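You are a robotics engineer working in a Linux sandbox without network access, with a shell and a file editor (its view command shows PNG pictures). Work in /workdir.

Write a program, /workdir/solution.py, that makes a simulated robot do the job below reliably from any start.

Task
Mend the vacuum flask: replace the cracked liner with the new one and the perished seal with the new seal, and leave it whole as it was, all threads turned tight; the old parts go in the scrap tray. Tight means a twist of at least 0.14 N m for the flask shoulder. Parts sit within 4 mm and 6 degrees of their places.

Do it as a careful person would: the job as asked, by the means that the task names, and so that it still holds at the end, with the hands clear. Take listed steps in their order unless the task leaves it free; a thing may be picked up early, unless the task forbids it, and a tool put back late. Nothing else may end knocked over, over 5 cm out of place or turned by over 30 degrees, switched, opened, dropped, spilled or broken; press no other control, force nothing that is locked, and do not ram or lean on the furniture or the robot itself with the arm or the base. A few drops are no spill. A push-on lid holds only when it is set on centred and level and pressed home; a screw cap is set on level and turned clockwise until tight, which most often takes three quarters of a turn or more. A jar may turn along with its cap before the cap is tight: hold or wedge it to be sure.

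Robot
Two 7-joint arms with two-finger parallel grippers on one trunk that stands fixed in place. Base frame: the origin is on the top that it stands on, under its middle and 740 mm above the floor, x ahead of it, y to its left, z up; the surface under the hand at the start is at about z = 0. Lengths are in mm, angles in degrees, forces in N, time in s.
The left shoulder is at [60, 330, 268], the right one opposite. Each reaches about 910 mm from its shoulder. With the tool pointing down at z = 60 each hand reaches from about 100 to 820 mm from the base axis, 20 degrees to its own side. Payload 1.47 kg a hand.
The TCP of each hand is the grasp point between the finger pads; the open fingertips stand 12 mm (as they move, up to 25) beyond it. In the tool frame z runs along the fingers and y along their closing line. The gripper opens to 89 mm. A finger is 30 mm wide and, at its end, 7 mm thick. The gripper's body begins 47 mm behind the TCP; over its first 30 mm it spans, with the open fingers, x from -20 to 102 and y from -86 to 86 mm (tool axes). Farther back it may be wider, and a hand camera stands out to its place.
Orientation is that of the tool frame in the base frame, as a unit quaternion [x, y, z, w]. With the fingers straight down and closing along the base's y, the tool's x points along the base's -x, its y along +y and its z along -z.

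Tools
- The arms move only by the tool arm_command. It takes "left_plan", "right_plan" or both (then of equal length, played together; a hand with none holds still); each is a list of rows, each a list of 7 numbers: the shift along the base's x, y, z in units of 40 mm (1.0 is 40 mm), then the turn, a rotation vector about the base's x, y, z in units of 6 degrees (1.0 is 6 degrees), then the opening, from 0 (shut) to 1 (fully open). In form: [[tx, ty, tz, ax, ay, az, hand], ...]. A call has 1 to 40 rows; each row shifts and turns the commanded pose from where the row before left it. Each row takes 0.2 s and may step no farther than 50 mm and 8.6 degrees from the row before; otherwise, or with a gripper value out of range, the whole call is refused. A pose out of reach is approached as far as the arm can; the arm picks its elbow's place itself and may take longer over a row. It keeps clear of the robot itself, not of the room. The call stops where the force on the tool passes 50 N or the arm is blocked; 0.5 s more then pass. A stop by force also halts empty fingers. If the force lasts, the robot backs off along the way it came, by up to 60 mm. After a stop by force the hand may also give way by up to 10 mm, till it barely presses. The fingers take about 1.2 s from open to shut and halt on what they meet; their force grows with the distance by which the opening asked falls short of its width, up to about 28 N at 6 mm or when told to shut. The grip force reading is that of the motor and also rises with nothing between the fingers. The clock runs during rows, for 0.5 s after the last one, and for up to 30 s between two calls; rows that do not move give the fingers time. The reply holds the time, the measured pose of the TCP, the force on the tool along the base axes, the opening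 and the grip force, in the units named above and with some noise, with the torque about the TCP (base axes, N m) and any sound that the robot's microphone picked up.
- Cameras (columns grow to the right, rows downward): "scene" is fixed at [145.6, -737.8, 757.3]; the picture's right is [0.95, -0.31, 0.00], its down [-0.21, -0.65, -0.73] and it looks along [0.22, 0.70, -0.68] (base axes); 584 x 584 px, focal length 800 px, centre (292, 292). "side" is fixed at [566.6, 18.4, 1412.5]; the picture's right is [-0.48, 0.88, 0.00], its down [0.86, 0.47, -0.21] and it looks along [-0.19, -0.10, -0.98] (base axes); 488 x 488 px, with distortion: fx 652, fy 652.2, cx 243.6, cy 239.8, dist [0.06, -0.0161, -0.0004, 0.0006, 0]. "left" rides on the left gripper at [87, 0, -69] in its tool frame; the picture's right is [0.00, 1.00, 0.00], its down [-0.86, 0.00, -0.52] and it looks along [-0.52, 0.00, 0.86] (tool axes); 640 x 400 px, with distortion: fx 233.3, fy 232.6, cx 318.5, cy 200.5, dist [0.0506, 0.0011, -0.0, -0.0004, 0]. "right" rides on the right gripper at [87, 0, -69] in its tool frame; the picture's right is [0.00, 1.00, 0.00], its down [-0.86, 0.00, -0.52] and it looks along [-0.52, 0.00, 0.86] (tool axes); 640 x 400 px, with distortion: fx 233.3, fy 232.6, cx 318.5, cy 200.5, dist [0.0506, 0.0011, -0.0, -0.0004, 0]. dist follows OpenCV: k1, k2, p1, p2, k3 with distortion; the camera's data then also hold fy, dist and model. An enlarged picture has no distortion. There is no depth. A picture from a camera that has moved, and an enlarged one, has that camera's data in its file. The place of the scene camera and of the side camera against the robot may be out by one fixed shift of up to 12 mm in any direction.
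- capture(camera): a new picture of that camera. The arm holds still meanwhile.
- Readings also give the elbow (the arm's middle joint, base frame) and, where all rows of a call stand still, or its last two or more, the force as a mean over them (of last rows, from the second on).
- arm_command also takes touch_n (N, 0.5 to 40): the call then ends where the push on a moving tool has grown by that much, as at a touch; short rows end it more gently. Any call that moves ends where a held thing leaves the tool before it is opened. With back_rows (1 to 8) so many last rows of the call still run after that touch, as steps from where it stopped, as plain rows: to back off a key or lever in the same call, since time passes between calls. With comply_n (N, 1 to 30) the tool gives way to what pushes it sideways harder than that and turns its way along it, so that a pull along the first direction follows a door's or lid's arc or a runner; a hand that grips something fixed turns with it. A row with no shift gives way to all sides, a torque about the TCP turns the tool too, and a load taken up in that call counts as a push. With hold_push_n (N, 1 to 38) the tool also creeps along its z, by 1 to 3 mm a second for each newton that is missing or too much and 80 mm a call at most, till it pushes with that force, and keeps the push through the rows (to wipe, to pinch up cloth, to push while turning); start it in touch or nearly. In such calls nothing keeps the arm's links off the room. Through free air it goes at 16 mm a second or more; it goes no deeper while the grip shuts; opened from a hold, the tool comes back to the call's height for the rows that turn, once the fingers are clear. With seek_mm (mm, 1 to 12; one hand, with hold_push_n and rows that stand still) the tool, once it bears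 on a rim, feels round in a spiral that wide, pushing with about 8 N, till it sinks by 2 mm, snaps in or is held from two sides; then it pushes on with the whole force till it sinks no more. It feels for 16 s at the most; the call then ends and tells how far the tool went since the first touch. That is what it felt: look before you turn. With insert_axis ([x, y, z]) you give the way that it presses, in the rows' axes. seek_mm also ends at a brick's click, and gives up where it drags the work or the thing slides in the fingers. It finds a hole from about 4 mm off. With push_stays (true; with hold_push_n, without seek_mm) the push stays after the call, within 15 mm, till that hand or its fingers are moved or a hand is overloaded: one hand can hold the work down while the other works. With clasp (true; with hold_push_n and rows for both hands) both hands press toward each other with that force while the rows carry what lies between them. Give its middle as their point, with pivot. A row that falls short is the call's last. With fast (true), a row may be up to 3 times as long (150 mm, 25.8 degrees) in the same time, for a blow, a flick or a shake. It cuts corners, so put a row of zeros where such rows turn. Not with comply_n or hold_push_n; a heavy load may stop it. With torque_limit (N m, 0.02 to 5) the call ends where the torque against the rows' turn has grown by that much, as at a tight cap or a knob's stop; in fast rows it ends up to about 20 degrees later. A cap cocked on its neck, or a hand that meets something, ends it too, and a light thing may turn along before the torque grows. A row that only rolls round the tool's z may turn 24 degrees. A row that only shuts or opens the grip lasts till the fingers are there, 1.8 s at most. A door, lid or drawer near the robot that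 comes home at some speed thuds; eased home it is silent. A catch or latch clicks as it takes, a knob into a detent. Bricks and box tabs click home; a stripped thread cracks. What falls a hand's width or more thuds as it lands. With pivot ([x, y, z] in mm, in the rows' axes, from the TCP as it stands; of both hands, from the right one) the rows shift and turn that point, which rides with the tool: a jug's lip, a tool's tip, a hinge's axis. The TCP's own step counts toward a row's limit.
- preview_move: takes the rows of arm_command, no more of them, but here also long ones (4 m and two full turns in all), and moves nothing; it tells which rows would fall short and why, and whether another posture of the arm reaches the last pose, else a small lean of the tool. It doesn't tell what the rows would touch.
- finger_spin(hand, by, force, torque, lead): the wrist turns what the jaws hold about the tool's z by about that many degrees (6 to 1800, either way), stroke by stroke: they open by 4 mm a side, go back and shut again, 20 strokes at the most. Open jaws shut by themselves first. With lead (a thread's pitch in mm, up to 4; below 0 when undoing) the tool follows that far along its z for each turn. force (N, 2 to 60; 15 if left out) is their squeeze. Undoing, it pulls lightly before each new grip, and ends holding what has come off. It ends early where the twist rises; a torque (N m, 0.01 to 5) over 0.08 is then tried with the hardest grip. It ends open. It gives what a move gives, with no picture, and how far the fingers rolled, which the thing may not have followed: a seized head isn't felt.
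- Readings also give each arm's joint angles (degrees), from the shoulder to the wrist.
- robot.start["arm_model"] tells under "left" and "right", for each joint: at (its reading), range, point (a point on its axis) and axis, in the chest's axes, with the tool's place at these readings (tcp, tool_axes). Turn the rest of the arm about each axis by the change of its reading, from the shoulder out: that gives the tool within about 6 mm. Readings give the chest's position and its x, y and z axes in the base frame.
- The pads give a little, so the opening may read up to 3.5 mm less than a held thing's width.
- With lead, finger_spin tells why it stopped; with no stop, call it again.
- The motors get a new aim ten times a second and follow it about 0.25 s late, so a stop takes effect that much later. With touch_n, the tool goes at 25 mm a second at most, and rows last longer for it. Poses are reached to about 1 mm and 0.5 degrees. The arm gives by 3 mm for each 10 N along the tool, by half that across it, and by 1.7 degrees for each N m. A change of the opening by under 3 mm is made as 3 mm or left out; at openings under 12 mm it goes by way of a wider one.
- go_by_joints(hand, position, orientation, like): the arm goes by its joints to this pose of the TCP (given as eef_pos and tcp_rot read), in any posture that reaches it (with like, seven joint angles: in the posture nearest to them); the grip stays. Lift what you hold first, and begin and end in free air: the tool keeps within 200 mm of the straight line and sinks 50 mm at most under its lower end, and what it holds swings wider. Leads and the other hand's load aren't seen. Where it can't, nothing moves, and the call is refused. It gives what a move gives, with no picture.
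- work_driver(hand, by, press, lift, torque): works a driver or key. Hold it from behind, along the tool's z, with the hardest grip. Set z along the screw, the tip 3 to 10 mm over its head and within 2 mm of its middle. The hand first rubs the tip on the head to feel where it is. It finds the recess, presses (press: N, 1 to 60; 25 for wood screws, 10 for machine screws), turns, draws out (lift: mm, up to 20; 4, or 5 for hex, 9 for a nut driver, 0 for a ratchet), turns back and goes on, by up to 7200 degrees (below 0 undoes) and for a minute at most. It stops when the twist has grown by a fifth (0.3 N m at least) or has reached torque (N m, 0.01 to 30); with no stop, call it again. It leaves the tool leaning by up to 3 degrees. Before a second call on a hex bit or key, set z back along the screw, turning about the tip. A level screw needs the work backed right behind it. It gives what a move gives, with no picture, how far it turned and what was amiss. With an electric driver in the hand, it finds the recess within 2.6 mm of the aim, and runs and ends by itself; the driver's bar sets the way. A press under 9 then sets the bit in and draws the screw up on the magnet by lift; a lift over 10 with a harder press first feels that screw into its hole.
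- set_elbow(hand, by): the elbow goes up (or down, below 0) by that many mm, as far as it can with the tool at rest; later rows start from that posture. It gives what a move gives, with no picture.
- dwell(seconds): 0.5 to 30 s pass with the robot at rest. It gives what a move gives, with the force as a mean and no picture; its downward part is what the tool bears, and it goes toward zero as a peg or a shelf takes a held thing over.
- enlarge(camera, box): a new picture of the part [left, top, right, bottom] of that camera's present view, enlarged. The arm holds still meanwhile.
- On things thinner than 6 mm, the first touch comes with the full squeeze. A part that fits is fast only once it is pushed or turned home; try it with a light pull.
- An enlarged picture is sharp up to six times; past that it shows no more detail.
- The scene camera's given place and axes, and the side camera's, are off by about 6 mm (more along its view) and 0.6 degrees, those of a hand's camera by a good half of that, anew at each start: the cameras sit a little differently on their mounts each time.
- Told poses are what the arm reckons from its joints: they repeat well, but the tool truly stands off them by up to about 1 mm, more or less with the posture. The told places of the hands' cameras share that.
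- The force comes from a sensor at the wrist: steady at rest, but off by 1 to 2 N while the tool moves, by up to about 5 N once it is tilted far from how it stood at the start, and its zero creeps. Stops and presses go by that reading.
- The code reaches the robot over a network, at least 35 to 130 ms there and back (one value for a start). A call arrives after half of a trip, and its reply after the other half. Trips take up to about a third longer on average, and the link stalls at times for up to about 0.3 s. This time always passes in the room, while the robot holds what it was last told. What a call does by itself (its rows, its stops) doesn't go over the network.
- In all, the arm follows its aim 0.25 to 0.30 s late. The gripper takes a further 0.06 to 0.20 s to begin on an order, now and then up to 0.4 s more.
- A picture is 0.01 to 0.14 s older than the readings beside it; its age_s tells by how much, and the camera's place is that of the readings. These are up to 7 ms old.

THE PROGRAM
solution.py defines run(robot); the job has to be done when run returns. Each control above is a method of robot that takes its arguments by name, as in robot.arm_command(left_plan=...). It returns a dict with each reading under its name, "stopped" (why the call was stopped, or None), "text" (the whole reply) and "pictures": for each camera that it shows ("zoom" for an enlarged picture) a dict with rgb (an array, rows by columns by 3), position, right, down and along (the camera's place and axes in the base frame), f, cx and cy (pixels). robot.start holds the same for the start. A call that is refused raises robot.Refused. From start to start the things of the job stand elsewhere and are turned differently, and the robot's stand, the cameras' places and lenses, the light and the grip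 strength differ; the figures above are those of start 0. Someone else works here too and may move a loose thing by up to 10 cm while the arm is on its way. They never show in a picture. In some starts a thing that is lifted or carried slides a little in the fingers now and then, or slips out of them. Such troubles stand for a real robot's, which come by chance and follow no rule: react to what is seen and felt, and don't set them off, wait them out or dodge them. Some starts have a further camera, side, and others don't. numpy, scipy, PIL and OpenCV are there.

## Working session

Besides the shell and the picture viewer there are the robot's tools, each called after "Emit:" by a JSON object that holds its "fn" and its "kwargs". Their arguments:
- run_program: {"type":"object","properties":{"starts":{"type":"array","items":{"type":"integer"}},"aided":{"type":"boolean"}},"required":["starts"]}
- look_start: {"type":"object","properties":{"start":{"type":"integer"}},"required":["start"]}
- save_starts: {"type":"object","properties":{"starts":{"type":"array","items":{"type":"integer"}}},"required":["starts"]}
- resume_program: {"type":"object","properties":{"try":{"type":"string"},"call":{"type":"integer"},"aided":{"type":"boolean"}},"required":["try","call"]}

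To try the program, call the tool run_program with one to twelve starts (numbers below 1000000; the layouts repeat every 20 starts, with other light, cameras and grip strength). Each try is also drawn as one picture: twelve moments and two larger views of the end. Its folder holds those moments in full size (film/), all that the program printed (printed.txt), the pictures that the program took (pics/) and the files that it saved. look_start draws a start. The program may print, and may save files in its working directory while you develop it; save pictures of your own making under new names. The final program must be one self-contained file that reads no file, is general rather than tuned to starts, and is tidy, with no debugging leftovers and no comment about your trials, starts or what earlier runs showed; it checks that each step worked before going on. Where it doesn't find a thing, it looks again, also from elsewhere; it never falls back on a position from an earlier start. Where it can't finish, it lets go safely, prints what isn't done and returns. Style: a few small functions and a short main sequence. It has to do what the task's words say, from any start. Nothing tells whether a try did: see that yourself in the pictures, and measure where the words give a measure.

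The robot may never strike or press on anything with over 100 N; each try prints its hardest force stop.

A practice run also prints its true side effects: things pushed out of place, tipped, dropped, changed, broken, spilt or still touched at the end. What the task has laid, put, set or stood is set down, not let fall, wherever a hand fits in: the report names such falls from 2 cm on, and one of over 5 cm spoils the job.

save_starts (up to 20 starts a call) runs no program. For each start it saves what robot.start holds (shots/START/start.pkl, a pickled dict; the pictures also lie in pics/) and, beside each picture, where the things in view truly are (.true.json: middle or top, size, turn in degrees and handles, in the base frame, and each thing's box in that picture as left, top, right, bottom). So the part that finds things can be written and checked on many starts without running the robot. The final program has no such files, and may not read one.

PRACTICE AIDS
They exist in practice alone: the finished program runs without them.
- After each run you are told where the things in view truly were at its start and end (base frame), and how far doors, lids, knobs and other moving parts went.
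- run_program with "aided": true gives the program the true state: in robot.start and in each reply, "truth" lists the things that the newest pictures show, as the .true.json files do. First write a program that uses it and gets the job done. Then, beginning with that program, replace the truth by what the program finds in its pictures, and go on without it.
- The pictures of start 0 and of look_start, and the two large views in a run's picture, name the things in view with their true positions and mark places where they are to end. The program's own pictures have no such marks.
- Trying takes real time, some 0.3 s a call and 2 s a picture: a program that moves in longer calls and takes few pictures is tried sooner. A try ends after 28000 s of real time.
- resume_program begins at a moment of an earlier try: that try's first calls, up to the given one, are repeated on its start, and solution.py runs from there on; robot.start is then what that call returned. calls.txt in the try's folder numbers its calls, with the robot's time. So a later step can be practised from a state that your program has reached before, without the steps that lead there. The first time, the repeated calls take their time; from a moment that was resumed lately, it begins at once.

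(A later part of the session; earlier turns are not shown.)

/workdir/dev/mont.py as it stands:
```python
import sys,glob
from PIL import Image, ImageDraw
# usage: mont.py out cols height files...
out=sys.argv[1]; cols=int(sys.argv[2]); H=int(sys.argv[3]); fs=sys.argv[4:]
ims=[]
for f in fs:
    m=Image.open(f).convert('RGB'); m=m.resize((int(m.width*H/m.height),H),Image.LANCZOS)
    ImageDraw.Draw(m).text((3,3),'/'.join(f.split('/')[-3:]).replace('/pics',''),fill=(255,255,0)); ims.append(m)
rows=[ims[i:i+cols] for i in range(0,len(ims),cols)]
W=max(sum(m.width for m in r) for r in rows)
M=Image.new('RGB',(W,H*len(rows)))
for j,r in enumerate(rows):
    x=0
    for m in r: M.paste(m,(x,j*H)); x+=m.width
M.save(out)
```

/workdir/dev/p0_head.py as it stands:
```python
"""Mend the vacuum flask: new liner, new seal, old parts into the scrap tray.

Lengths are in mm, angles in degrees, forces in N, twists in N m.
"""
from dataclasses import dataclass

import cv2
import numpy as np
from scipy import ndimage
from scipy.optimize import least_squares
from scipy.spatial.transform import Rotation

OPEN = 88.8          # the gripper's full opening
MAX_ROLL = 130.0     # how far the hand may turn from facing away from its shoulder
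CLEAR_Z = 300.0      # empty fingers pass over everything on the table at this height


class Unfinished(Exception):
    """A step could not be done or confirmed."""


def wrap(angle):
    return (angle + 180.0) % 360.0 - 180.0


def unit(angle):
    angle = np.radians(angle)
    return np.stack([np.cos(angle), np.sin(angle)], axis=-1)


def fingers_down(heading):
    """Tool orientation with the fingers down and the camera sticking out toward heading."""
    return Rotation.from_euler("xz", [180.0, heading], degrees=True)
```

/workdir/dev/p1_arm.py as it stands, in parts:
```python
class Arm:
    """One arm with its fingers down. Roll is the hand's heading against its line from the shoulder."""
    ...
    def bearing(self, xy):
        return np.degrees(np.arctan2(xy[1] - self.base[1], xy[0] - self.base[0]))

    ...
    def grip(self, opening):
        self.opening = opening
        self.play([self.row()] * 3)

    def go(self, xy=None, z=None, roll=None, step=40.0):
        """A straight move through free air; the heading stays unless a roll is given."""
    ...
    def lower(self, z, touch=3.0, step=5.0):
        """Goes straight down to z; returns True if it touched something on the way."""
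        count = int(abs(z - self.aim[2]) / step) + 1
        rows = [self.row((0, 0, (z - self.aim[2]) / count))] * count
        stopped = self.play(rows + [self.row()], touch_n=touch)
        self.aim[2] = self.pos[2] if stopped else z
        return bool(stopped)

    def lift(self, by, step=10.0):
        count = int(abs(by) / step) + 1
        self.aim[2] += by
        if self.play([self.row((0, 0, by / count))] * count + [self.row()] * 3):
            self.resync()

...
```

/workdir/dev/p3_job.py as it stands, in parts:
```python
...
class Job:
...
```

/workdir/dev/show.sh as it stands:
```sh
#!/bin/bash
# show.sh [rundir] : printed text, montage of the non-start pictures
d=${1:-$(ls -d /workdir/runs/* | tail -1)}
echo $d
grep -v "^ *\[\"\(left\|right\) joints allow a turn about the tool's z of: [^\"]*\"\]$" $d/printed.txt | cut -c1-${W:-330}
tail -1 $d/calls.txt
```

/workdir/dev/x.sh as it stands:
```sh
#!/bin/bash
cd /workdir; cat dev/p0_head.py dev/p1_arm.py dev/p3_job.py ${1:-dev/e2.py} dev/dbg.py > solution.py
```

```bash
cd /workdir; W=220 dev/show.sh | grep -v "capture $" | head -80; ls runs/023_start1/pics | tail -30
```

```text
/workdir/runs/023_start1
      T tray [383.0, 250.0, 4.0] 90.0
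      T flask body [244.0, -84.0, 68.0] yaw -64.0 tilt 0 [0.0, 135.0]
      T new liner [235.0, -62.0, 103.0] yaw -71.0 tilt 0 [10.0, 195.0]
      T new seal [451.0, -11.0, 6.0] yaw 118.0 tilt 0 [0.0, 12.0]
      T pouring ring [382.0, -146.0, 88.0] yaw 126.0 tilt 0 [78.0, 98.0]
      T cork stopper [381.0, -146.0, 84.0] yaw 127.0 tilt 0 [55.0, 113.0]
      T flask cover [150.0, 75.0, 36.0] yaw -136.0 tilt 0 [0.0, 72.0]
      T flask shoulder [382.0, -146.0, 43.0] yaw 126.0 tilt 0 [0.0, 86.0]
      T cracked liner [334.0, 238.0, 97.0] yaw -57.0 tilt 0 [4.0, 189.0]
      T perished seal [431.0, 237.0, 10.0] yaw -48.0 tilt 0 [4.0, 16.0]
      T scrap tray [383.0, 250.0, 18.0] yaw -90.0 tilt 0 [0.0, 35.0]
      T liner carton [427.0, -298.0, 25.0] yaw -123.0 tilt 0 [0.0, 50.0]
      T flask leaflet [642.0, 250.0, 133.0] yaw -98.0 tilt 0 [0.0, 265.0]
   >> [451.9  -7.2  71.8] 88.8 0.0 [('new seal', [451.0, -11.0, 6.0], [44.0, 44.0, 12.0], [0.0, 12.0], 0, 118.0)]
   2  239.3 r 3  p=[450.8, -10.8, 40.4] h=159 F=[-0.4, -0.2, 0.3] M=[0.04, -0.08, 0.01] w=64.0 g=0.1 j=[56, 24, -18, 120, 12, 37, -128]
   3  240.8 r 4 {'touch_n': 3.0} p=[451.1, -10.5, 26.4] h=159 F=[-0.1, 0.1, 0.1] M=[-0.02, -0.03, 0.01] w=64.0 g=0.0 j=[56, 26, -17, 121, 12, 35, -129]
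   4  243.2 r 3  p=[451.6, -10.5, 26.4] h=159 F=[0.07, 0.04, 1.22] M=[-0.04, 0.02, 0.0] w=20.4 g=22.2 j=[56, 26, -16, 120, 12, 35, -129]
ASK 0 20.4 22.2
      T new seal [451.0, -10.0, 6.0] yaw 115.0 tilt 0 [0.0, 12.0]
   >> [451.6 -10.5  26.4] 20.4 22.2 [('new seal', [451.0, -10.0, 6.0], [44.0, 44.0, 12.0], [0.0, 12.0], 0, 115.0)]
   6  245.4 r 7  p=[451.2, -10.6, 41.3] h=159 F=[-0.07, 0.27, 0.11] M=[-0.05, -0.02, 0.0] w=20.4 g=21.9 j=[56, 24, -17, 120, 11, 37, -128]
      T new seal [451.0, -10.0, 21.0] yaw 115.0 tilt 0 [15.0, 27.0]
   >> [451.2 -10.6  41.3] 20.4 21.9 [('new seal', [451.0, -10.0, 21.0], [44.0, 44.0, 12.0], [15.0, 27.0], 0, 115.0)]
   8  247.4 r 6  p=[451.3, -10.4, 101.0] h=159 F=[-0.44, 0.19, -0.05] M=[-0.06, -0.05, 0.01] w=20.4 g=22.5 j=[58, 17, -20, 119, 8, 45, -126]
   9  249.2 r 6  p=[450.9, -10.8, 41.3] h=159 F=[0.18, 0.27, 0.0] M=[-0.02, -0.01, 0.01] w=20.4 g=22.0 j=[56, 24, -17, 120, 12, 37, -128]
  10  252.8 r dwell {'seconds': 3} p=[450.9, -10.7, 41.3] h=159 F=[0.07, 0.13, 0.12] M=[-0.01, 0.01, 0.01] w=20.4 g=22.0 j=[56, 24, -17, 120, 12, 37, -128]
   >> [450.9 -10.8  41.3] 20.4 22.0 [('new seal', [450.0, -10.0, 21.0], [44.0, 44.0, 12.0], [15.0, 27.0], 0, 115.0)]
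  12 r enlarge 
  13  255.1 r 7  p=[450.9, -10.8, 29.4] h=159 F=[-0.01, 0.17, 0.15] M=[-0.02, 0.01, 0.01] w=20.4 g=22.0 j=[58, 26, -18, 120, 14, 36, -130]
  14  257.3 r 3  p=[450.9, -10.7, 29.3] h=159 F=[-0.05, 0.14, 0.2] M=[-0.03, 0.01, 0.0] w=64.0 g=0.1 j=[58, 26, -18, 120, 14, 36, -130]
      T new seal [450.0, -10.0, 6.0] yaw 114.0 tilt 0 [0.0, 12.0]
   >> [450.9 -10.7  29.3] 64.0 0.1 [('new seal', [450.0, -10.0, 6.0], [44.0, 44.0, 12.0], [0.0, 12.0], 0, 114.0)]
  16  258.5 r 2  p=[450.5, -9.7, 41.4] h=159 F=[0.1, 0.0, 0.0] M=[-0.01, 0.01, 0.01] w=64.0 g=0.1 j=[58, 24, -19, 120, 13, 37, -129]
  17  260.1 r 5 {'touch_n': 3.0} p=[450.5, -9.4, 24.9] h=159 F=[-0.2, 0.2, 0.5] M=[-0.03, -0.03, 0.02] w=64.0 g=0.0 j=[57, 26, -18, 120, 14, 35, -130]
  18  262.4 r 3  p=[450.4, -9.4, 26.4] h=159 F=[-0.25, -0.16, 2.37] M=[-0.07, -0.01, 0.01] w=20.8 g=20.5 j=[57, 26, -18, 120, 14, 35, -129]
ASK 0 20.8 20.5
   >> [450.4  -9.4  26.4] 20.8 20.5 [('new seal', [451.0, -9.0, 6.0], [44.0, 44.0, 12.0], [0.0, 12.0], 0, 114.0)]
  20  264.5 r 7  p=[450.5, -9.6, 40.3] h=159 F=[-0.11, 0.19, -0.04] M=[-0.04, -0.03, 0.0] w=20.8 g=20.5 j=[57, 24, -18, 120, 12, 37, -129]
      T new seal [451.0, -10.0, 20.0] yaw 114.0 tilt 0 [14.0, 26.0]
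   >> [450.5  -9.6  40.3] 20.8 20.5 [('new seal', [451.0, -10.0, 20.0], [44.0, 44.0, 12.0], [14.0, 26.0], 0, 114.0)]
  22  266.4 r 6  p=[450.2, -10.1, 99.8] h=159 F=[-0.06, -0.06, 0.14] M=[0.01, 0.03, -0.01] w=20.8 g=20.9 j=[58, 17, -20, 119, 8, 45, -126]
  23  268.3 r 6  p=[450.3, -9.3, 39.6] h=159 F=[0.29, 0.04, -0.22] M=[0.02, 0.01, 0.02] w=20.8 g=20.6 j=[58, 25, -19, 120, 13, 37, -129]
  24  271.9 r dwell {'seconds': 3} p=[450.3, -9.3, 39.7] h=159 F=[0.17, -0.11, -0.08] M=[0.02, 0.01, 0.02] w=20.8 g=20.5 j=[58, 25, -19, 120, 13, 37, -129]
   >> [450.3  -9.3  39.6] 20.8 20.6 [('new seal', [450.0, -9.0, 19.0], [44.0, 44.0, 12.0], [13.0, 26.0], 0, 114.0)]
  26 r enlarge 
  27  274.1 r 7  p=[450.3, -10.1, 28.2] h=159 F=[-0.06, 0.14, 0.01] M=[-0.01, -0.02, 0.01] w=20.8 g=20.8 j=[58, 26, -18, 120, 14, 36, -129]
  28  276.0 r 3  p=[450.3, -10.0, 28.2] h=159 F=[-0.09, 0.1, 0.11] M=[-0.04, -0.02, 0.0] w=64.5 g=0.0 j=[58, 26, -18, 120, 14, 36, -129]
      T new seal [450.0, -10.0, 6.0] yaw 114.0 tilt 0 [0.0, 12.0]
   >> [450.3 -10.   28.2] 64.5 0.0 [('new seal', [450.0, -10.0, 6.0], [44.0, 44.0, 12.0], [0.0, 12.0], 0, 114.0)]
  30  277.2 r 2  p=[450.5, -10.0, 41.4] h=159 F=[0.0, 0.3, 0.2] M=[-0.06, 0.0, 0.01] w=64.5 g=0.0 j=[58, 24, -19, 120, 12, 37, -129]
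  31  278.8 r 5 {'touch_n': 3.0} p=[450.2, -10.0, 24.3] h=159 F=[-0.1, 0.3, 0.1] M=[-0.05, -0.02, 0.01] w=64.5 g=0.0 j=[57, 26, -18, 120, 13, 35, -129]
  32  280.5 r 3  p=[450.2, -10.0, 24.4] h=159 F=[0.04, 0.35, 0.21] M=[-0.06, 0.0, 0.0] w=42.4 g=1.5 j=[57, 26, -18, 120, 13, 35, -129]
ASK 41.5 42.4 1.5
   >> [450.2 -10.   24.4] 42.4 1.5 [('new seal', [450.0, -10.0, 6.0], [44.0, 44.0, 12.0], [0.0, 12.0], 0, 114.0)]
  34  282.6 r 7  p=[450.1, -9.7, 39.8] h=159 F=[-0.05, 0.17, -0.1] M=[-0.03, -0.02, 0.01] w=42.4 g=1.9 j=[57, 24, -18, 120, 12, 37, -128]
      T new seal [450.0, -10.0, 21.0] yaw 114.0 tilt 0 [15.0, 27.0]
   >> [450.1  -9.7  39.8] 42.4 1.9 [('new seal', [450.0, -10.0, 21.0], [44.0, 44.0, 12.0], [15.0, 27.0], 0, 114.0)]
  36  284.6 r 6  p=[450.4, -9.7, 99.8] h=159 F=[0.23, -0.04, 0.28] M=[-0.01, 0.05, 0.01] w=42.4 g=2.1 j=[58, 17, -19, 119, 8, 45, -125]
  37  286.4 r 6  p=[450.0, -10.1, 39.4] h=159 F=[0.18, 0.34, -0.07] M=[-0.03, 0.01, 0.02] w=42.4 g=1.9 j=[58, 24, -19, 120, 13, 37, -129]
  38  290.0 r dwell {'seconds': 3} p=[450.1, -10.1, 39.4] h=159 F=[0.03, 0.32, 0.19] M=[-0.04, 0.0, 0.02] w=42.4 g=1.7 j=[58, 24, -19, 120, 13, 37, -129]
   >> [450.  -10.1  39.4] 42.4 1.9 [('new seal', [450.0, -10.0, 21.0], [44.0, 44.0, 12.0], [15.0, 27.0], 0, 114.0)]
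  40 r enlarge 
  41  292.2 r 7  p=[450.2, -9.2, 27.6] h=159 F=[0.24, 0.21, 0.02] M=[-0.03, 0.01, 0.01] w=42.4 g=1.7 j=[57, 26, -18, 120, 13, 36, -129]
  42  294.1 r 3  p=[450.2, -9.3, 27.5] h=159 F=[0.22, 0.22, 0.09] M=[-0.04, 0.03, 0.01] w=64.5 g=0.0 j=[57, 26, -18, 120, 13, 36, -129]
      T new seal [450.0, -9.0, 6.0] yaw 114.0 tilt 0 [0.0, 12.0]
   >> [450.2  -9.3  27.5] 64.5 0.0 [('new seal', [450.0, -9.0, 6.0], [44.0, 44.0, 12.0], [0.0, 12.0], 0, 114.0)]
  44  295.2 r 2  p=[450.7, -8.4, 41.3] h=159 F=[0.1, 0.2, 0.1] M=[-0.03, 0.01, 0.01] w=64.5 g=0.1 j=[58, 24, -18, 120, 12, 38, -128]
  45  296.9 r 5 {'touch_n': 3.0} p=[450.3, -8.4, 24.7] h=159 F=[-0.1, 0.2, 0.2] M=[-0.02, -0.02, 0.01] w=64.5 g=0.1 j=[57, 26, -17, 120, 13, 35, -129]
  46  299.3 r 3  p=[450.2, -8.5, 24.7] h=159 F=[-0.23, 0.15, 0.32] M=[-0.02, -0.04, 0.0] w=39.7 g=1.2 j=[57, 26, -17, 120, 13, 35, -129]
ASK 39 39.7 1.2
   >> [450.2  -8.5  24.7] 39.7 1.2 [('new seal', [450.0, -8.0, 6.0], [44.0, 44.0, 12.0], [0.0, 12.0], 0, 114.0)]
  48  301.4 r 7  p=[450.0, -8.7, 39.7] h=159 F=[-0.15, 0.3, -0.09] M=[-0.05, -0.03, 0.0] w=39.9 g=1.5 j=[57, 24, -18, 120, 12, 37, -128]
      T new seal [450.0, -9.0, 14.0] yaw 114.0 tilt 0 [8.0, 20.0]
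   >> [450.   -8.7  39.7] 39.9 1.5 [('new seal', [450.0, -9.0, 14.0], [44.0, 44.0, 12.0], [8.0, 20.0], 0, 114.0)]
  50  303.4 r 6  p=[450.2, -8.4, 99.8] h=159 F=[-0.1, 0.26, 0.25] M=[-0.06, 0.0, 0.01] w=39.3 g=0.1 j=[58, 17, -19, 118, 8, 45, -125]
  51  305.2 r 6  p=[450.5, -8.9, 39.6] h=159 F=[0.16, 0.31, 0.06] M=[-0.02, 0.02, 0.02] w=39.3 g=0.0 j=[58, 25, -19, 120, 13, 37, -129]
  52  308.8 r dwell {'seconds': 3} p=[450.5, -8.9, 39.7] h=159 F=[0.12, 0.23, 0.2] M=[-0.03, 0.01, 0.01] w=39.3 g=0.1 j=[58, 25, -19, 120, 13, 37, -129]
      T new seal [450.0, -9.0, 6.0] yaw 114.0 tilt 0 [0.0, 12.0]
   >> [450.5  -8.9  39.6] 39.3 0.0 [('new seal', [450.0, -9.0, 6.0], [44.0, 44.0, 12.0], [0.0, 12.0], 0, 114.0)]
211_right.json
211_right.png
213_right.json
213_right.png
217_right.json
217_right.png
218_zoom.json
218_zoom.png
221_right.json
221_right.png
226_right.json
226_right.png
228_right.json
228_right.png
232_right.json
232_right.png
233_zoom.json
233_zoom.png
237_right.json
237_right.png
241_right.json
241_right.png
243_right.json
243_right.png
248_right.json
248_right.png
249_zoom.json
249_zoom.png
252_right.json
252_right.png
```

```bash
cd /workdir; cat > dev/e2.py <<'EOF'
def tr(arm,*names):
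    arm.robot.capture(camera=arm.side)
    print('   >>',arm.pos,arm.width,arm.squeeze,[(n,arm.robot.T[n]['centre'],arm.robot.T[n]['foot_top_z'],arm.robot.T[n]['tilt'],arm.robot.T[n]['yaw']) for n in names if n in arm.robot.now])
def run(robot):
    arm=Arm(robot,'right'); arm.opening=64
    n='new seal'
    tr(arm,n)
    c=np.array(robot.T[n]['centre'][:2],float)
    arm.go(c,40); arm.lower(25)
    arm.grip(0)
    arm.lift(15,step=5); tr(arm,n)
    arm.go(z=260)
    L=np.array(robot.T['new liner']['centre'][:2],float)
    arm.go(L,260,0)
    arm.go(z=235)
    tr(arm,n,'new liner')
    robot.enlarge(camera='right',box=[192,140,448,300])
    arm.lower(210,touch=1.5,step=2)
    tr(arm,n,'new liner')
    robot.enlarge(camera='right',box=[192,140,448,300])
    arm.grip(47)
    tr(arm,n,'new liner')
    robot.enlarge(camera='right',box=[192,140,448,300])
    arm.grip(64)
    arm.go(z=258)
    tr(arm,n,'new liner')
    robot.enlarge(camera='right',box=[256,90,384,170])
EOF
dev/x.sh
```

```text
(no output)
```

Emit:
{"fn": "resume_program", "kwargs": {"try": "021_start1", "call": 159, "aided": true}}

```text
start 1: the program ran to its end; ended at 260 s after 21 calls; force stops 0; side effects: none; picture: runs/024_start1/film.png
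truly, at the start (base frame, mm): flask body middle [233.0, -90.0, 68.0], turned -86.0 degrees; new liner middle [427.0, -298.0, 96.0], turned -123.0 degrees; new seal middle [451.0, -11.0, 6.0], turned 118.0 degrees; flask cover middle [231.0, -65.0, 207.0], turned -86.0 degrees; flask shoulder middle [231.0, -65.0, 166.0], turned -86.0 degrees; scrap tray top [383.0, 250.0, 4.0], turned 90.0 degrees; liner carton middle [427.0, -298.0, 25.0], turned -123.0 degrees
truly, at the end (base frame, mm): flask body middle [244.0, -84.0, 68.0], turned -64.0 degrees; new liner middle [235.0, -62.0, 103.0], turned -71.0 degrees; new seal middle [235.0, -62.0, 192.0], turned 16.0 degrees; pouring ring middle [382.0, -146.0, 88.0], turned 126.0 degrees; cork stopper middle [381.0, -146.0, 84.0], turned 127.0 degrees; flask cover middle [150.0, 75.0, 36.0], turned -136.0 degrees; flask shoulder middle [382.0, -146.0, 43.0], turned 126.0 degrees; cracked liner middle [334.0, 238.0, 97.0], turned -57.0 degrees; perished seal middle [431.0, 237.0, 10.0], turned -48.0 degrees; scrap tray top [383.0, 250.0, 4.0], turned 90.0 degrees; liner carton middle [427.0, -298.0, 25.0], turned -123.0 degrees; scrap tray middle [383.0, 250.0, 18.0], turned -90.0 degrees
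234.9, -61.5, 260.7] h=57 F=[0.1, 0.3, 0.0] M=[-0.04, 0.01, 0.01] w=20.4 g=21.6 j=[58, -31, -1, 140, 0, 71, 0]
   9  252.1 r 2  p=[235.3, -61.3, 235.8] h=57 F=[-0.1, 0.3, 0.1] M=[-0.04, -0.02, 0.0] w=20.4 g=22.5 j=[58, -30, 0, 143, 0, 67, 0]
  10 r capture 
      T new seal [235.0, -62.0, 216.0] yaw 12.0 tilt 0 [210.0, 222.0]
   >> [235.3 -61.3 235.8] 20.4 22.5 [('new seal', [235.0, -62.0, 216.0], [210.0, 222.0], 0, 12.0), ('new liner', [235.0, -62.0, 103.0], [10.0, 195.0], 0, -71.0)]
  11 r enlarge 
  12  254.9 r 14 {'touch_n': 1.5} p=[235.4, -61.1, 221.1] h=57 F=[0.0, 0.2, 0.7] M=[-0.03, -0.03, 0.0] w=20.4 g=21.8 j=[57, -29, 0, 145, 0, 64, 0] STOP stopped in row 10 (right hand): the force on the tool changed by as much as was asked; the commanded pose now 
  13 r capture 
      T new seal [235.0, -62.0, 201.0] yaw 12.0 tilt 0 [195.0, 207.0]
   >> [235.4 -61.1 221.1] 20.4 21.8 [('new seal', [235.0, -62.0, 201.0], [195.0, 207.0], 0, 12.0), ('new liner', [235.0, -62.0, 103.0], [10.0, 195.0], 0, -71.0)]
  14 r enlarge 
  15  256.9 r 3  p=[235.4, -61.1, 221.1] h=57 F=[-0.08, 0.17, 0.29] M=[-0.01, -0.02, 0.0] w=47.2 g=0.0 j=[57, -29, 0, 145, 0, 64, 0]
  16 r capture 
      T new seal [235.0, -62.0, 192.0] yaw 16.0 tilt 0 [186.0, 198.0]
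   >> [235.4 -61.1 221.1] 47.2 0.0 [('new seal', [235.0, -62.0, 192.0], [186.0, 198.0], 0, 16.0), ('new liner', [235.0, -62.0, 103.0], [10.0, 195.0], 0, -71.0)]
  17 r enlarge 
  18  259.0 r 3  p=[235.4, -61.1, 221.0] h=57 F=[-0.11, 0.19, 0.24] M=[0.0, -0.03, 0.01] w=64.0 g=0.1 j=[57, -29, 0, 145, 0, 64, 0]
  19  260.1 r 2  p=[235.9, -61.9, 258.3] h=57 F=[-0.2, 0.4, 0.2] M=[-0.07, -0.02, 0.01] w=64.0 g=0.0 j=[57, -31, 0, 140, 0, 70, 0]
  20 r capture 
   >> [235.9 -61.9 258.3] 64.0 0.0 [('new seal', [235.0, -62.0, 192.0], [186.0, 198.0], 0, 16.0), ('new liner', [235.0, -62.0, 103.0], [10.0, 195.0], 0, -71.0)]
  21 r enlarge 
FINAL {'flask body': ([244.0, -84.0, 68.0], -64.0, 0), 'new liner': ([235.0, -62.0, 103.0], -71.0, 0), 'new seal': ([235.0, -62.0, 192.0], 16.0, 0), 'pouring ring': ([382.0, -146.0, 88.0], 126.0, 0), 'cork stopper': ([381.0, -146.0, 84.0], 127.0, 0), 'flask cover': ([150.0, 75.0, 36.0], -136.0, 0), 'flask shoulder': ([382.0, -146.0, 43.0], 126.0, 0), 'cracked liner': ([334.0, 238.0, 97.0], -57.0, 0), 'perished seal': ([431.0, 237.0, 10.0], -48.0, 0), 'scrap tray': ([383.0, 250.0, 18.0], -90.0, 0), 'liner carton': ([427.0, -298.0, 25.0], -123.0, 0), 'flask leaflet': ([642.0, 250.0, 133.0], -98.0, 0)}
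REAL 24
```

```bash
cd /workdir; W=220 dev/show.sh | grep -v "capture $" | tail -n +14; d=$(ls -d runs/* | tail -1); ls $d/pics | grep zoom.png | tail -4; tail -25 $d/calls.txt | cut -c1-150
```

```text
      T flask leaflet [642.0, 250.0, 133.0] yaw -98.0 tilt 0 [0.0, 265.0]
   >> [451.9  -7.2  71.8] 88.8 0.0 [('new seal', [451.0, -11.0, 6.0], [0.0, 12.0], 0, 118.0)]
   2  239.3 r 3  p=[450.8, -10.8, 40.4] h=159 F=[-0.4, -0.2, 0.3] M=[0.04, -0.08, 0.01] w=64.0 g=0.1 j=[56, 24, -18, 120, 12, 37, -128]
   3  241.0 r 5 {'touch_n': 3.0} p=[450.9, -10.6, 25.2] h=159 F=[0.0, 0.1, 0.2] M=[-0.02, 0.01, 0.0] w=64.0 g=0.0 j=[56, 26, -17, 121, 12, 35, -129]
   4  243.4 r 3  p=[451.4, -10.9, 26.1] h=159 F=[-0.06, -0.14, 1.29] M=[-0.08, 0.02, 0.01] w=20.4 g=22.2 j=[56, 26, -16, 120, 12, 35, -129]
   5  245.5 r 7  p=[450.8, -10.8, 40.8] h=159 F=[-0.1, 0.27, 0.11] M=[-0.06, -0.02, 0.01] w=20.4 g=22.2 j=[56, 24, -17, 120, 11, 37, -128]
      T new seal [451.0, -11.0, 21.0] yaw 114.0 tilt 0 [15.0, 27.0]
   >> [450.8 -10.8  40.8] 20.4 22.2 [('new seal', [451.0, -11.0, 21.0], [15.0, 27.0], 0, 114.0)]
   7  247.6 r 7  p=[450.9, -10.4, 261.2] h=159 F=[0.0, 0.0, 0.1] M=[-0.01, -0.01, 0.0] w=20.4 g=22.2 j=[58, 6, -20, 105, 2, 70, -122]
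   8  251.1 r 14  p=[234.9, -61.5, 260.7] h=57 F=[0.1, 0.3, 0.0] M=[-0.04, 0.01, 0.01] w=20.4 g=21.6 j=[58, -31, -1, 140, 0, 71, 0]
   9  252.1 r 2  p=[235.3, -61.3, 235.8] h=57 F=[-0.1, 0.3, 0.1] M=[-0.04, -0.02, 0.0] w=20.4 g=22.5 j=[58, -30, 0, 143, 0, 67, 0]
      T new seal [235.0, -62.0, 216.0] yaw 12.0 tilt 0 [210.0, 222.0]
   >> [235.3 -61.3 235.8] 20.4 22.5 [('new seal', [235.0, -62.0, 216.0], [210.0, 222.0], 0, 12.0), ('new liner', [235.0, -62.0, 103.0], [10.0, 195.0], 0, -71.0)]
  11 r enlarge 
  12  254.9 r 14 {'touch_n': 1.5} p=[235.4, -61.1, 221.1] h=57 F=[0.0, 0.2, 0.7] M=[-0.03, -0.03, 0.0] w=20.4 g=21.8 j=[57, -29, 0, 145, 0, 64, 0] STOP stopped in row 10 (right hand): the force on the tool changed by as 
      T new seal [235.0, -62.0, 201.0] yaw 12.0 tilt 0 [195.0, 207.0]
   >> [235.4 -61.1 221.1] 20.4 21.8 [('new seal', [235.0, -62.0, 201.0], [195.0, 207.0], 0, 12.0), ('new liner', [235.0, -62.0, 103.0], [10.0, 195.0], 0, -71.0)]
  14 r enlarge 
  15  256.9 r 3  p=[235.4, -61.1, 221.1] h=57 F=[-0.08, 0.17, 0.29] M=[-0.01, -0.02, 0.0] w=47.2 g=0.0 j=[57, -29, 0, 145, 0, 64, 0]
      T new seal [235.0, -62.0, 192.0] yaw 16.0 tilt 0 [186.0, 198.0]
   >> [235.4 -61.1 221.1] 47.2 0.0 [('new seal', [235.0, -62.0, 192.0], [186.0, 198.0], 0, 16.0), ('new liner', [235.0, -62.0, 103.0], [10.0, 195.0], 0, -71.0)]
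  17 r enlarge 
  18  259.0 r 3  p=[235.4, -61.1, 221.0] h=57 F=[-0.11, 0.19, 0.24] M=[0.0, -0.03, 0.01] w=64.0 g=0.1 j=[57, -29, 0, 145, 0, 64, 0]
  19  260.1 r 2  p=[235.9, -61.9, 258.3] h=57 F=[-0.2, 0.4, 0.2] M=[-0.07, -0.02, 0.01] w=64.0 g=0.0 j=[57, -31, 0, 140, 0, 70, 0]
   >> [235.9 -61.9 258.3] 64.0 0.0 [('new seal', [235.0, -62.0, 192.0], [186.0, 198.0], 0, 16.0), ('new liner', [235.0, -62.0, 103.0], [10.0, 195.0], 0, -71.0)]
  21 r enlarge 
FINAL {'flask body': ([244.0, -84.0, 68.0], -64.0, 0), 'new liner': ([235.0, -62.0, 103.0], -71.0, 0), 'new seal': ([235.0, -62.0, 192.0], 16.0, 0), 'pouring ring': ([382.0, -146.0, 88.0], 126.0, 0), 'cork stopper': ([38
REAL 24
180 260.3 s enlarge
202_zoom.png
205_zoom.png
208_zoom.png
212_zoom.png
156 232.4 s capture
157 232.5 s enlarge
158 235.9 s arm_command
159 238.0 s arm_command
160 238.1 s capture
161 239.3 s arm_command
162 241.0 s arm_command
163 243.4 s arm_command
164 245.5 s arm_command
165 245.6 s capture
166 247.6 s arm_command
167 251.1 s arm_command
168 252.1 s arm_command
169 252.2 s capture
170 252.3 s enlarge
171 254.9 s arm_command
172 255.0 s capture
173 255.1 s enlarge
174 256.9 s arm_command
175 257.0 s capture
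176 257.1 s enlarge
177 259.0 s arm_command
178 260.1 s arm_command
179 260.1 s capture
180 260.3 s enlarge
```

```bash
cd /workdir; d=runs/024_start1/pics; python3 dev/mont.py v/m.png 2 400 $d/202_zoom.png $d/205_zoom.png $d/208_zoom.png $d/212_zoom.png
```

```text
(no output)
```

View /workdir/v/m.png

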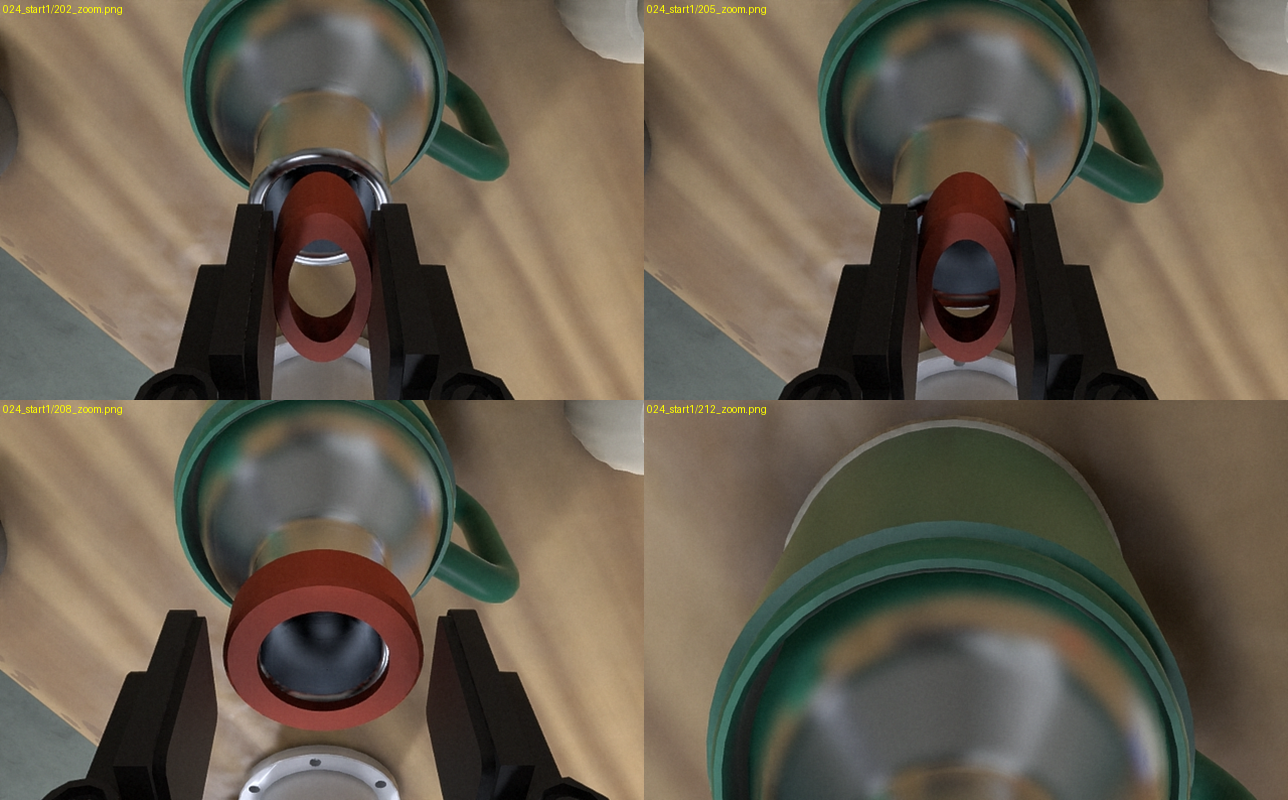

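```bash
cd /workdir; cat > dev/e2.py <<'EOF'
def tr(arm,*names):
    arm.robot.capture(camera=arm.side)
    print('   >>',arm.pos,arm.width,arm.squeeze,[(n,arm.robot.T[n]['centre'],arm.robot.T[n]['foot_top_z'],arm.robot.T[n]['tilt'],arm.robot.T[n]['yaw']) for n in names if n in arm.robot.now])
def run(robot):
    arm=Arm(robot,'right'); arm.opening=0
    n='new seal'
    L=np.array([235.3,-61.6])
    h=arm.bearing(L)+arm.roll
    for dx,dy in ((1.5,0),(0,1.5),(-2.5,0),(0,-2.5),(3.5,0),(0,3.5)):
        print('TRIAL',dx,dy)
        arm.go(L+dx*unit(h)+dy*unit(h+90),232)
        arm.lower(210,touch=1.5,step=2)
        tr(arm,n,'new liner')
        arm.grip(47)
        arm.grip(64)
        tr(arm,n,'new liner')
        robot.enlarge(camera='right',box=[192,140,448,300])
        t=robot.T[n]
        if t['foot_top_z'][0]>188 or t['tilt']>1:
            print('NOT SEATED')
            arm.lower(214,touch=2)
            arm.go(L)
            arm.grip(46); tr(arm,n)
            arm.grip(41.5); tr(arm,n)
            arm.grip(60); tr(arm,n)
            robot.enlarge(camera='right',box=[192,140,448,300])
            t=robot.T[n]
            if t['foot_top_z'][0]>188 or t['tilt']>1: return
        arm.go(L)
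        arm.lower(206)
        arm.grip(41.7); arm.lift(4,step=2); arm.lift(20,step=5); tr(arm,n)
        arm.grip(0); tr(arm,n,'new liner')
        if robot.T[n]['foot_top_z'][0]<195: return
EOF
dev/x.sh
```

```text
(no output)
```

Emit:
{"fn": "resume_program", "kwargs": {"try": "024_start1", "call": 168, "aided": true}}

```text
start 1: the program ran to its end; ended at 267 s after 16 calls; force stops 0; side effects: none; picture: runs/025_start1/film.png
truly, at the start (base frame, mm): flask body middle [233.0, -90.0, 68.0], turned -86.0 degrees; new liner middle [427.0, -298.0, 96.0], turned -123.0 degrees; new seal middle [451.0, -11.0, 6.0], turned 118.0 degrees; flask cover middle [231.0, -65.0, 207.0], turned -86.0 degrees; flask shoulder middle [231.0, -65.0, 166.0], turned -86.0 degrees; scrap tray top [383.0, 250.0, 4.0], turned 90.0 degrees; liner carton middle [427.0, -298.0, 25.0], turned -123.0 degrees
truly, at the end (base frame, mm): flask body middle [244.0, -84.0, 68.0], turned -64.0 degrees; new liner middle [235.0, -62.0, 103.0], turned -71.0 degrees; new seal middle [239.0, -61.0, 195.0], turned 12.0 degrees; pouring ring middle [382.0, -146.0, 88.0], turned 126.0 degrees; cork stopper middle [381.0, -146.0, 84.0], turned 127.0 degrees; flask cover middle [150.0, 75.0, 36.0], turned -136.0 degrees; flask shoulder middle [382.0, -146.0, 43.0], turned 126.0 degrees; cracked liner middle [334.0, 238.0, 97.0], turned -57.0 degrees; perished seal middle [431.0, 237.0, 10.0], turned -48.0 degrees; scrap tray top [383.0, 250.0, 4.0], turned 90.0 degrees; liner carton middle [427.0, -298.0, 25.0], turned -123.0 degrees; scrap tray middle [383.0, 250.0, 18.0], turned -90.0 degrees
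36.7 -59.7 221. ] 20.4 22.4 [('new seal', [236.0, -60.0, 201.0], [195.0, 207.0], 0, 12.0), ('new liner', [235.0, -62.0, 103.0], [10.0, 195.0], 0, -71.0)]
   4  257.6 r 3  p=[236.7, -59.7, 221.0] h=57 F=[0.02, 0.15, 0.23] M=[-0.03, -0.01, 0.01] w=47.2 g=0.0 j=[57, -29, 0, 145, 0, 64, 0]
   5  259.4 r 3  p=[236.7, -59.8, 221.0] h=57 F=[0.0, 0.14, 0.15] M=[-0.03, -0.01, 0.01] w=64.0 g=0.2 j=[57, -29, 0, 145, 0, 64, 0]
   6 r capture 
      T new seal [239.0, -61.0, 195.0] yaw 13.0 tilt 28 [178.0, 212.0]
   >> [236.7 -59.8 221. ] 64.0 0.2 [('new seal', [239.0, -61.0, 195.0], [178.0, 212.0], 28, 13.0), ('new liner', [235.0, -62.0, 103.0], [10.0, 195.0], 0, -71.0)]
   7 r enlarge 
NOT SEATED
   8  260.9 r 3 {'touch_n': 2} p=[236.5, -60.0, 214.3] h=57 F=[0.0, 0.2, 0.2] M=[-0.03, 0.01, 0.0] w=64.0 g=0.0 j=[57, -28, 0, 146, 0, 63, 0]
   9  262.1 r 2  p=[235.6, -61.0, 214.5] h=57 F=[0.0, 0.4, 0.3] M=[-0.07, -0.01, 0.01] w=64.0 g=0.1 j=[57, -29, 0, 146, 0, 63, 0]
  10  263.7 r 3  p=[235.6, -61.0, 214.5] h=57 F=[0.18, 0.25, 0.35] M=[-0.06, -0.01, 0.0] w=46.0 g=0.1 j=[57, -29, 0, 146, 0, 63, 0]
  11 r capture 
      T new seal [238.0, -60.0, 197.0] yaw 14.0 tilt 33 [177.0, 216.0]
   >> [235.6 -61.  214.5] 46.0 0.1 [('new seal', [238.0, -60.0, 197.0], [177.0, 216.0], 33, 14.0)]
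  12  265.3 r 3  p=[235.7, -61.0, 214.6] h=57 F=[0.41, 0.09, 0.56] M=[-0.09, -0.05, 0.0] w=42.8 g=3.2 j=[57, -29, 0, 146, 0, 63, 0]
  13 r capture 
   >> [235.7 -61.  214.6] 42.8 3.2 [('new seal', [237.0, -59.0, 197.0], [177.0, 216.0], 33, 13.0)]
  14  267.0 r 3  p=[235.7, -61.0, 214.6] h=57 F=[0.17, 0.28, 0.38] M=[-0.06, 0.0, 0.01] w=60.1 g=0.0 j=[57, -29, 0, 146, 0, 63, 0]
  15 r capture 
      T new liner [235.0, -62.0, 103.0] yaw -71.0 tilt 0 [10.0, 195.0]
      T new seal [239.0, -61.0, 195.0] yaw 12.0 tilt 28 [178.0, 212.0]
   >> [235.7 -61.  214.6] 60.1 0.0 [('new seal', [239.0, -61.0, 195.0], [178.0, 212.0], 28, 12.0)]
  16 r enlarge 
FINAL {'flask body': ([244.0, -84.0, 68.0], -64.0, 0), 'new liner': ([235.0, -62.0, 103.0], -71.0, 0), 'new seal': ([239.0, -61.0, 195.0], 12.0, 28), 'pouring ring': ([382.0, -146.0, 88.0], 126.0, 0), 'cork stopper': ([381.0, -146.0, 84.0], 127.0, 0), 'flask cover': ([150.0, 75.0, 36.0], -136.0, 0), 'flask shoulder': ([382.0, -146.0, 43.0], 126.0, 0), 'cracked liner': ([334.0, 238.0, 97.0], -57.0, 0), 'perished seal': ([431.0, 237.0, 10.0], -48.0, 0), 'liner carton': ([427.0, -298.0, 25.0], -123.0, 0), 'scrap tray': ([383.0, 250.0, 18.0], -90.0, 0)}
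REAL 13
```

```bash
cd /workdir; W=220 dev/show.sh | grep  ">>\|TRIAL\|NOT\|STOP"; d=$(ls -d runs/* | tail -1); ls $d/pics | grep zoom.png | tail -8
```

```text
TRIAL 1.5 0
   2  255.6 r 13 {'touch_n': 1.5} p=[236.7, -59.7, 221.0] h=57 F=[0.1, 0.1, 0.7] M=[0.0, 0.0, 0.0] w=20.4 g=22.4 j=[57, -29, 0, 145, 0, 64, 0] STOP stopped in row 8 (right hand): the force on the tool changed by as much 
   >> [236.7 -59.7 221. ] 20.4 22.4 [('new seal', [236.0, -60.0, 201.0], [195.0, 207.0], 0, 12.0), ('new liner', [235.0, -62.0, 103.0], [10.0, 195.0], 0, -71.0)]
   >> [236.7 -59.8 221. ] 64.0 0.2 [('new seal', [239.0, -61.0, 195.0], [178.0, 212.0], 28, 13.0), ('new liner', [235.0, -62.0, 103.0], [10.0, 195.0], 0, -71.0)]
NOT SEATED
   >> [235.6 -61.  214.5] 46.0 0.1 [('new seal', [238.0, -60.0, 197.0], [177.0, 216.0], 33, 14.0)]
   >> [235.7 -61.  214.6] 42.8 3.2 [('new seal', [237.0, -59.0, 197.0], [177.0, 216.0], 33, 13.0)]
   >> [235.7 -61.  214.6] 60.1 0.0 [('new seal', [239.0, -61.0, 195.0], [178.0, 212.0], 28, 12.0)]
208_zoom.png
218_zoom.png
```

```bash
cd /workdir; d=runs/025_start1/pics; python3 dev/mont.py v/m.png 2 400 $d/208_zoom.png $d/218_zoom.png
```

```text
(no output)
```

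View /workdir/v/m.png

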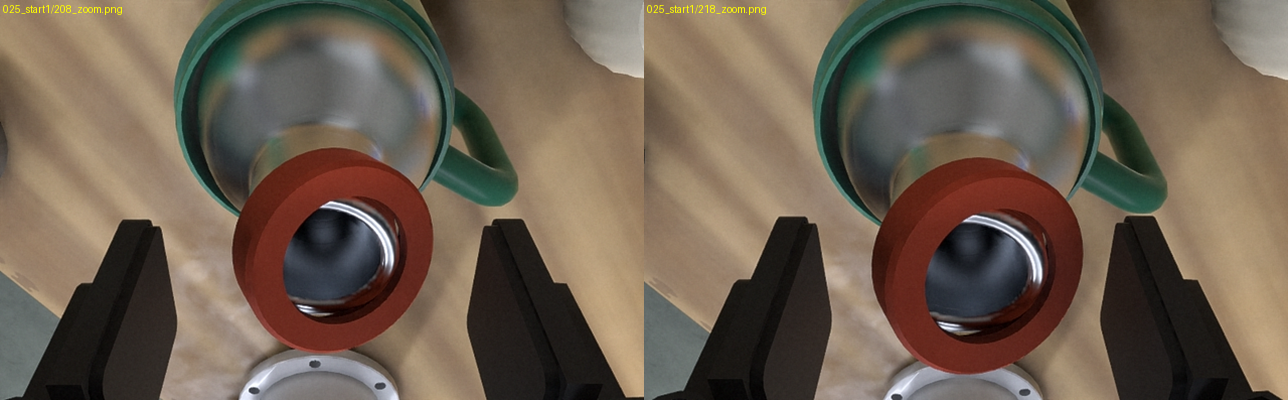

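```bash
cd /workdir; cat > dev/e2.py <<'EOF'
def setup(robot):
    job=Job(robot); T=robot.T
    job.arm.robot.capture(camera='right'); robot.capture(camera='scene')
    job.calibrated={'right'}
    job.tray=np.array([383.,250.]); job.clutter=np.zeros((280,180),bool)
    for p,xy,foot in ((job.body,(233,-61),0),(job.cover,(150,75),0),(job.shoulder,(382,-146),0),(job.old_seal,(431,237),4),(job.old_liner,(334,238),4),(job.new_seal,(235,-62),186),(job.new_liner,(235,-62),10)):
        p.xy=np.array(xy,float); p.foot=foot
    return job
def run(robot):
    job=setup(robot)
    for step in (job.screw_on, job.put_cover_on, job.finish):
        print('STEP', step.__name__)
        step()
EOF
dev/x.sh
```

```text
(no output)
```

Emit:
{"fn": "resume_program", "kwargs": {"try": "024_start1", "call": 180, "aided": true}}

```text
start 1: the program ran to its end; ended at 383 s after 81 calls; force stops 0; side effects: none; picture: runs/026_start1/film.png
truly, at the start (base frame, mm): flask body middle [233.0, -90.0, 68.0], turned -86.0 degrees; new liner middle [427.0, -298.0, 96.0], turned -123.0 degrees; new seal middle [451.0, -11.0, 6.0], turned 118.0 degrees; flask cover middle [231.0, -65.0, 207.0], turned -86.0 degrees; flask shoulder middle [231.0, -65.0, 166.0], turned -86.0 degrees; scrap tray top [383.0, 250.0, 4.0], turned 90.0 degrees; liner carton middle [427.0, -298.0, 25.0], turned -123.0 degrees
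truly, at the end (base frame, mm): flask body middle [242.0, -81.0, 68.0], turned -74.0 degrees; new liner middle [237.0, -57.0, 103.0], turned -81.0 degrees; new seal middle [236.0, -57.0, 192.0], turned 9.0 degrees; pouring ring middle [235.0, -57.0, 211.0], turned -86.0 degrees; cork stopper middle [237.0, -58.0, 207.0], turned -60.0 degrees; flask cover middle [235.0, -57.0, 207.0], turned -156.0 degrees; flask shoulder middle [235.0, -57.0, 166.0], turned -86.0 degrees; cracked liner middle [334.0, 238.0, 97.0], turned -57.0 degrees; perished seal middle [431.0, 237.0, 10.0], turned -48.0 degrees; scrap tray top [383.0, 250.0, 4.0], turned 90.0 degrees
7] h=77 F=[-0.15, 0.09, -0.25] M=[-0.02, -0.03, 0.02] w=57.5 g=22.1 j=[53, 8, 24, 140, -6, 33, 4]
  67 r capture held:flask cover
      T flask cover [150.0, 75.0, 51.0] yaw -136.0 tilt 0 [15.0, 87.0]
  68 r enlarge held:flask cover
   HOLD flask cover off=[-0.6  0.1 -0.3] tilt=0 w=57.5 g=22.1 F=-0.25
  69  369.3 r 9  p=[150.7, 75.1, 297.6] h=77 F=[-0.1, 0.1, -0.3] M=[-0.02, -0.03, 0.01] w=57.5 g=21.2 j=[55, -13, 20, 118, 5, 74, -4]
  70  371.1 r 6  p=[234.9, -56.5, 297.2] h=57 F=[0.0, 0.3, -0.5] M=[-0.05, 0.0, 0.01] w=57.5 g=21.5 j=[46, -31, 9, 134, 5, 77, -4]
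  71  372.2 r 2  p=[235.0, -56.0, 294.3] h=57 F=[0.0, 0.2, -0.3] M=[-0.04, 0.0, 0.01] w=57.5 g=21.0 j=[46, -31, 9, 134, 5, 76, -4]
  72 r capture held:flask cover
      T flask cover [234.0, -56.0, 284.0] yaw -156.0 tilt 0 [248.0, 320.0]
  73 r enlarge held:flask cover
   HOLD flask cover off=[-0.5 -0.8 -0.7] tilt=0 w=57.5 g=21.0 F=-0.3
  74  376.3 r 16 {'touch_n': 2.5} p=[235.3, -56.4, 223.9] h=57 F=[0.1, 0.1, 0.0] M=[-0.02, 0.01, 0.0] w=57.5 g=21.9 j=[46, -29, 10, 144, 5, 64, -5]
  75  378.0 r 10 {'touch_n': 2.5} p=[235.3, -56.3, 217.3] h=57 F=[0.2, 0.3, 0.5] M=[-0.06, 0.02, 0.01] w=57.5 g=21.6 j=[46, -28, 10, 145, 5, 63, -5] STOP stopped in row 5 (right hand): the force on the tool changed by as much as was asked; the commanded pose now l
   seat flask cover over by -0.7 F 0.5
  76  379.7 r 3  p=[235.3, -56.3, 217.3] h=57 F=[0.08, 0.26, 0.19] M=[-0.05, 0.01, 0.01] w=74.8 g=0.0 j=[46, -28, 10, 145, 5, 63, -5]
  77  381.6 r 6  p=[235.3, -55.9, 303.1] h=57 F=[0.0, 0.2, -0.2] M=[-0.04, 0.0, 0.01] w=74.8 g=0.0 j=[46, -31, 9, 132, 5, 78, -5]
  78 r capture put:flask cover
      T flask cover [235.0, -57.0, 207.0] yaw -156.0 tilt 0 [171.0, 243.0]
  79 r enlarge put:flask cover
STEP finish
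  80  383.3 r 4  p=[234.9, -56.8, 399.6] h=57 F=[-0.1, 0.1, 0.0] M=[-0.02, -0.01, 0.01] w=74.8 g=0.1 j=[45, -28, 9, 115, 4, 93, -5]
  81 r capture put:flask cover
FINAL {'flask body': ([242.0, -81.0, 68.0], -74.0, 0), 'new liner': ([237.0, -57.0, 103.0], -81.0, 0), 'new seal': ([236.0, -57.0, 192.0], 9.0, 0), 'pouring ring': ([235.0, -57.0, 211.0], -86.0, 0), 'cork stopper': ([237.0, -58.0, 207.0], -60.0, 0), 'flask cover': ([235.0, -57.0, 207.0], -156.0, 0), 'flask shoulder': ([235.0, -57.0, 166.0], -86.0, 0), 'cracked liner': ([334.0, 238.0, 97.0], -57.0, 0), 'perished seal': ([431.0, 237.0, 10.0], -48.0, 0), 'liner carton': ([427.0, -298.0, 25.0], -123.0, 0), 'scrap tray': ([383.0, 250.0, 18.0], -90.0, 0)}
REAL 173
```

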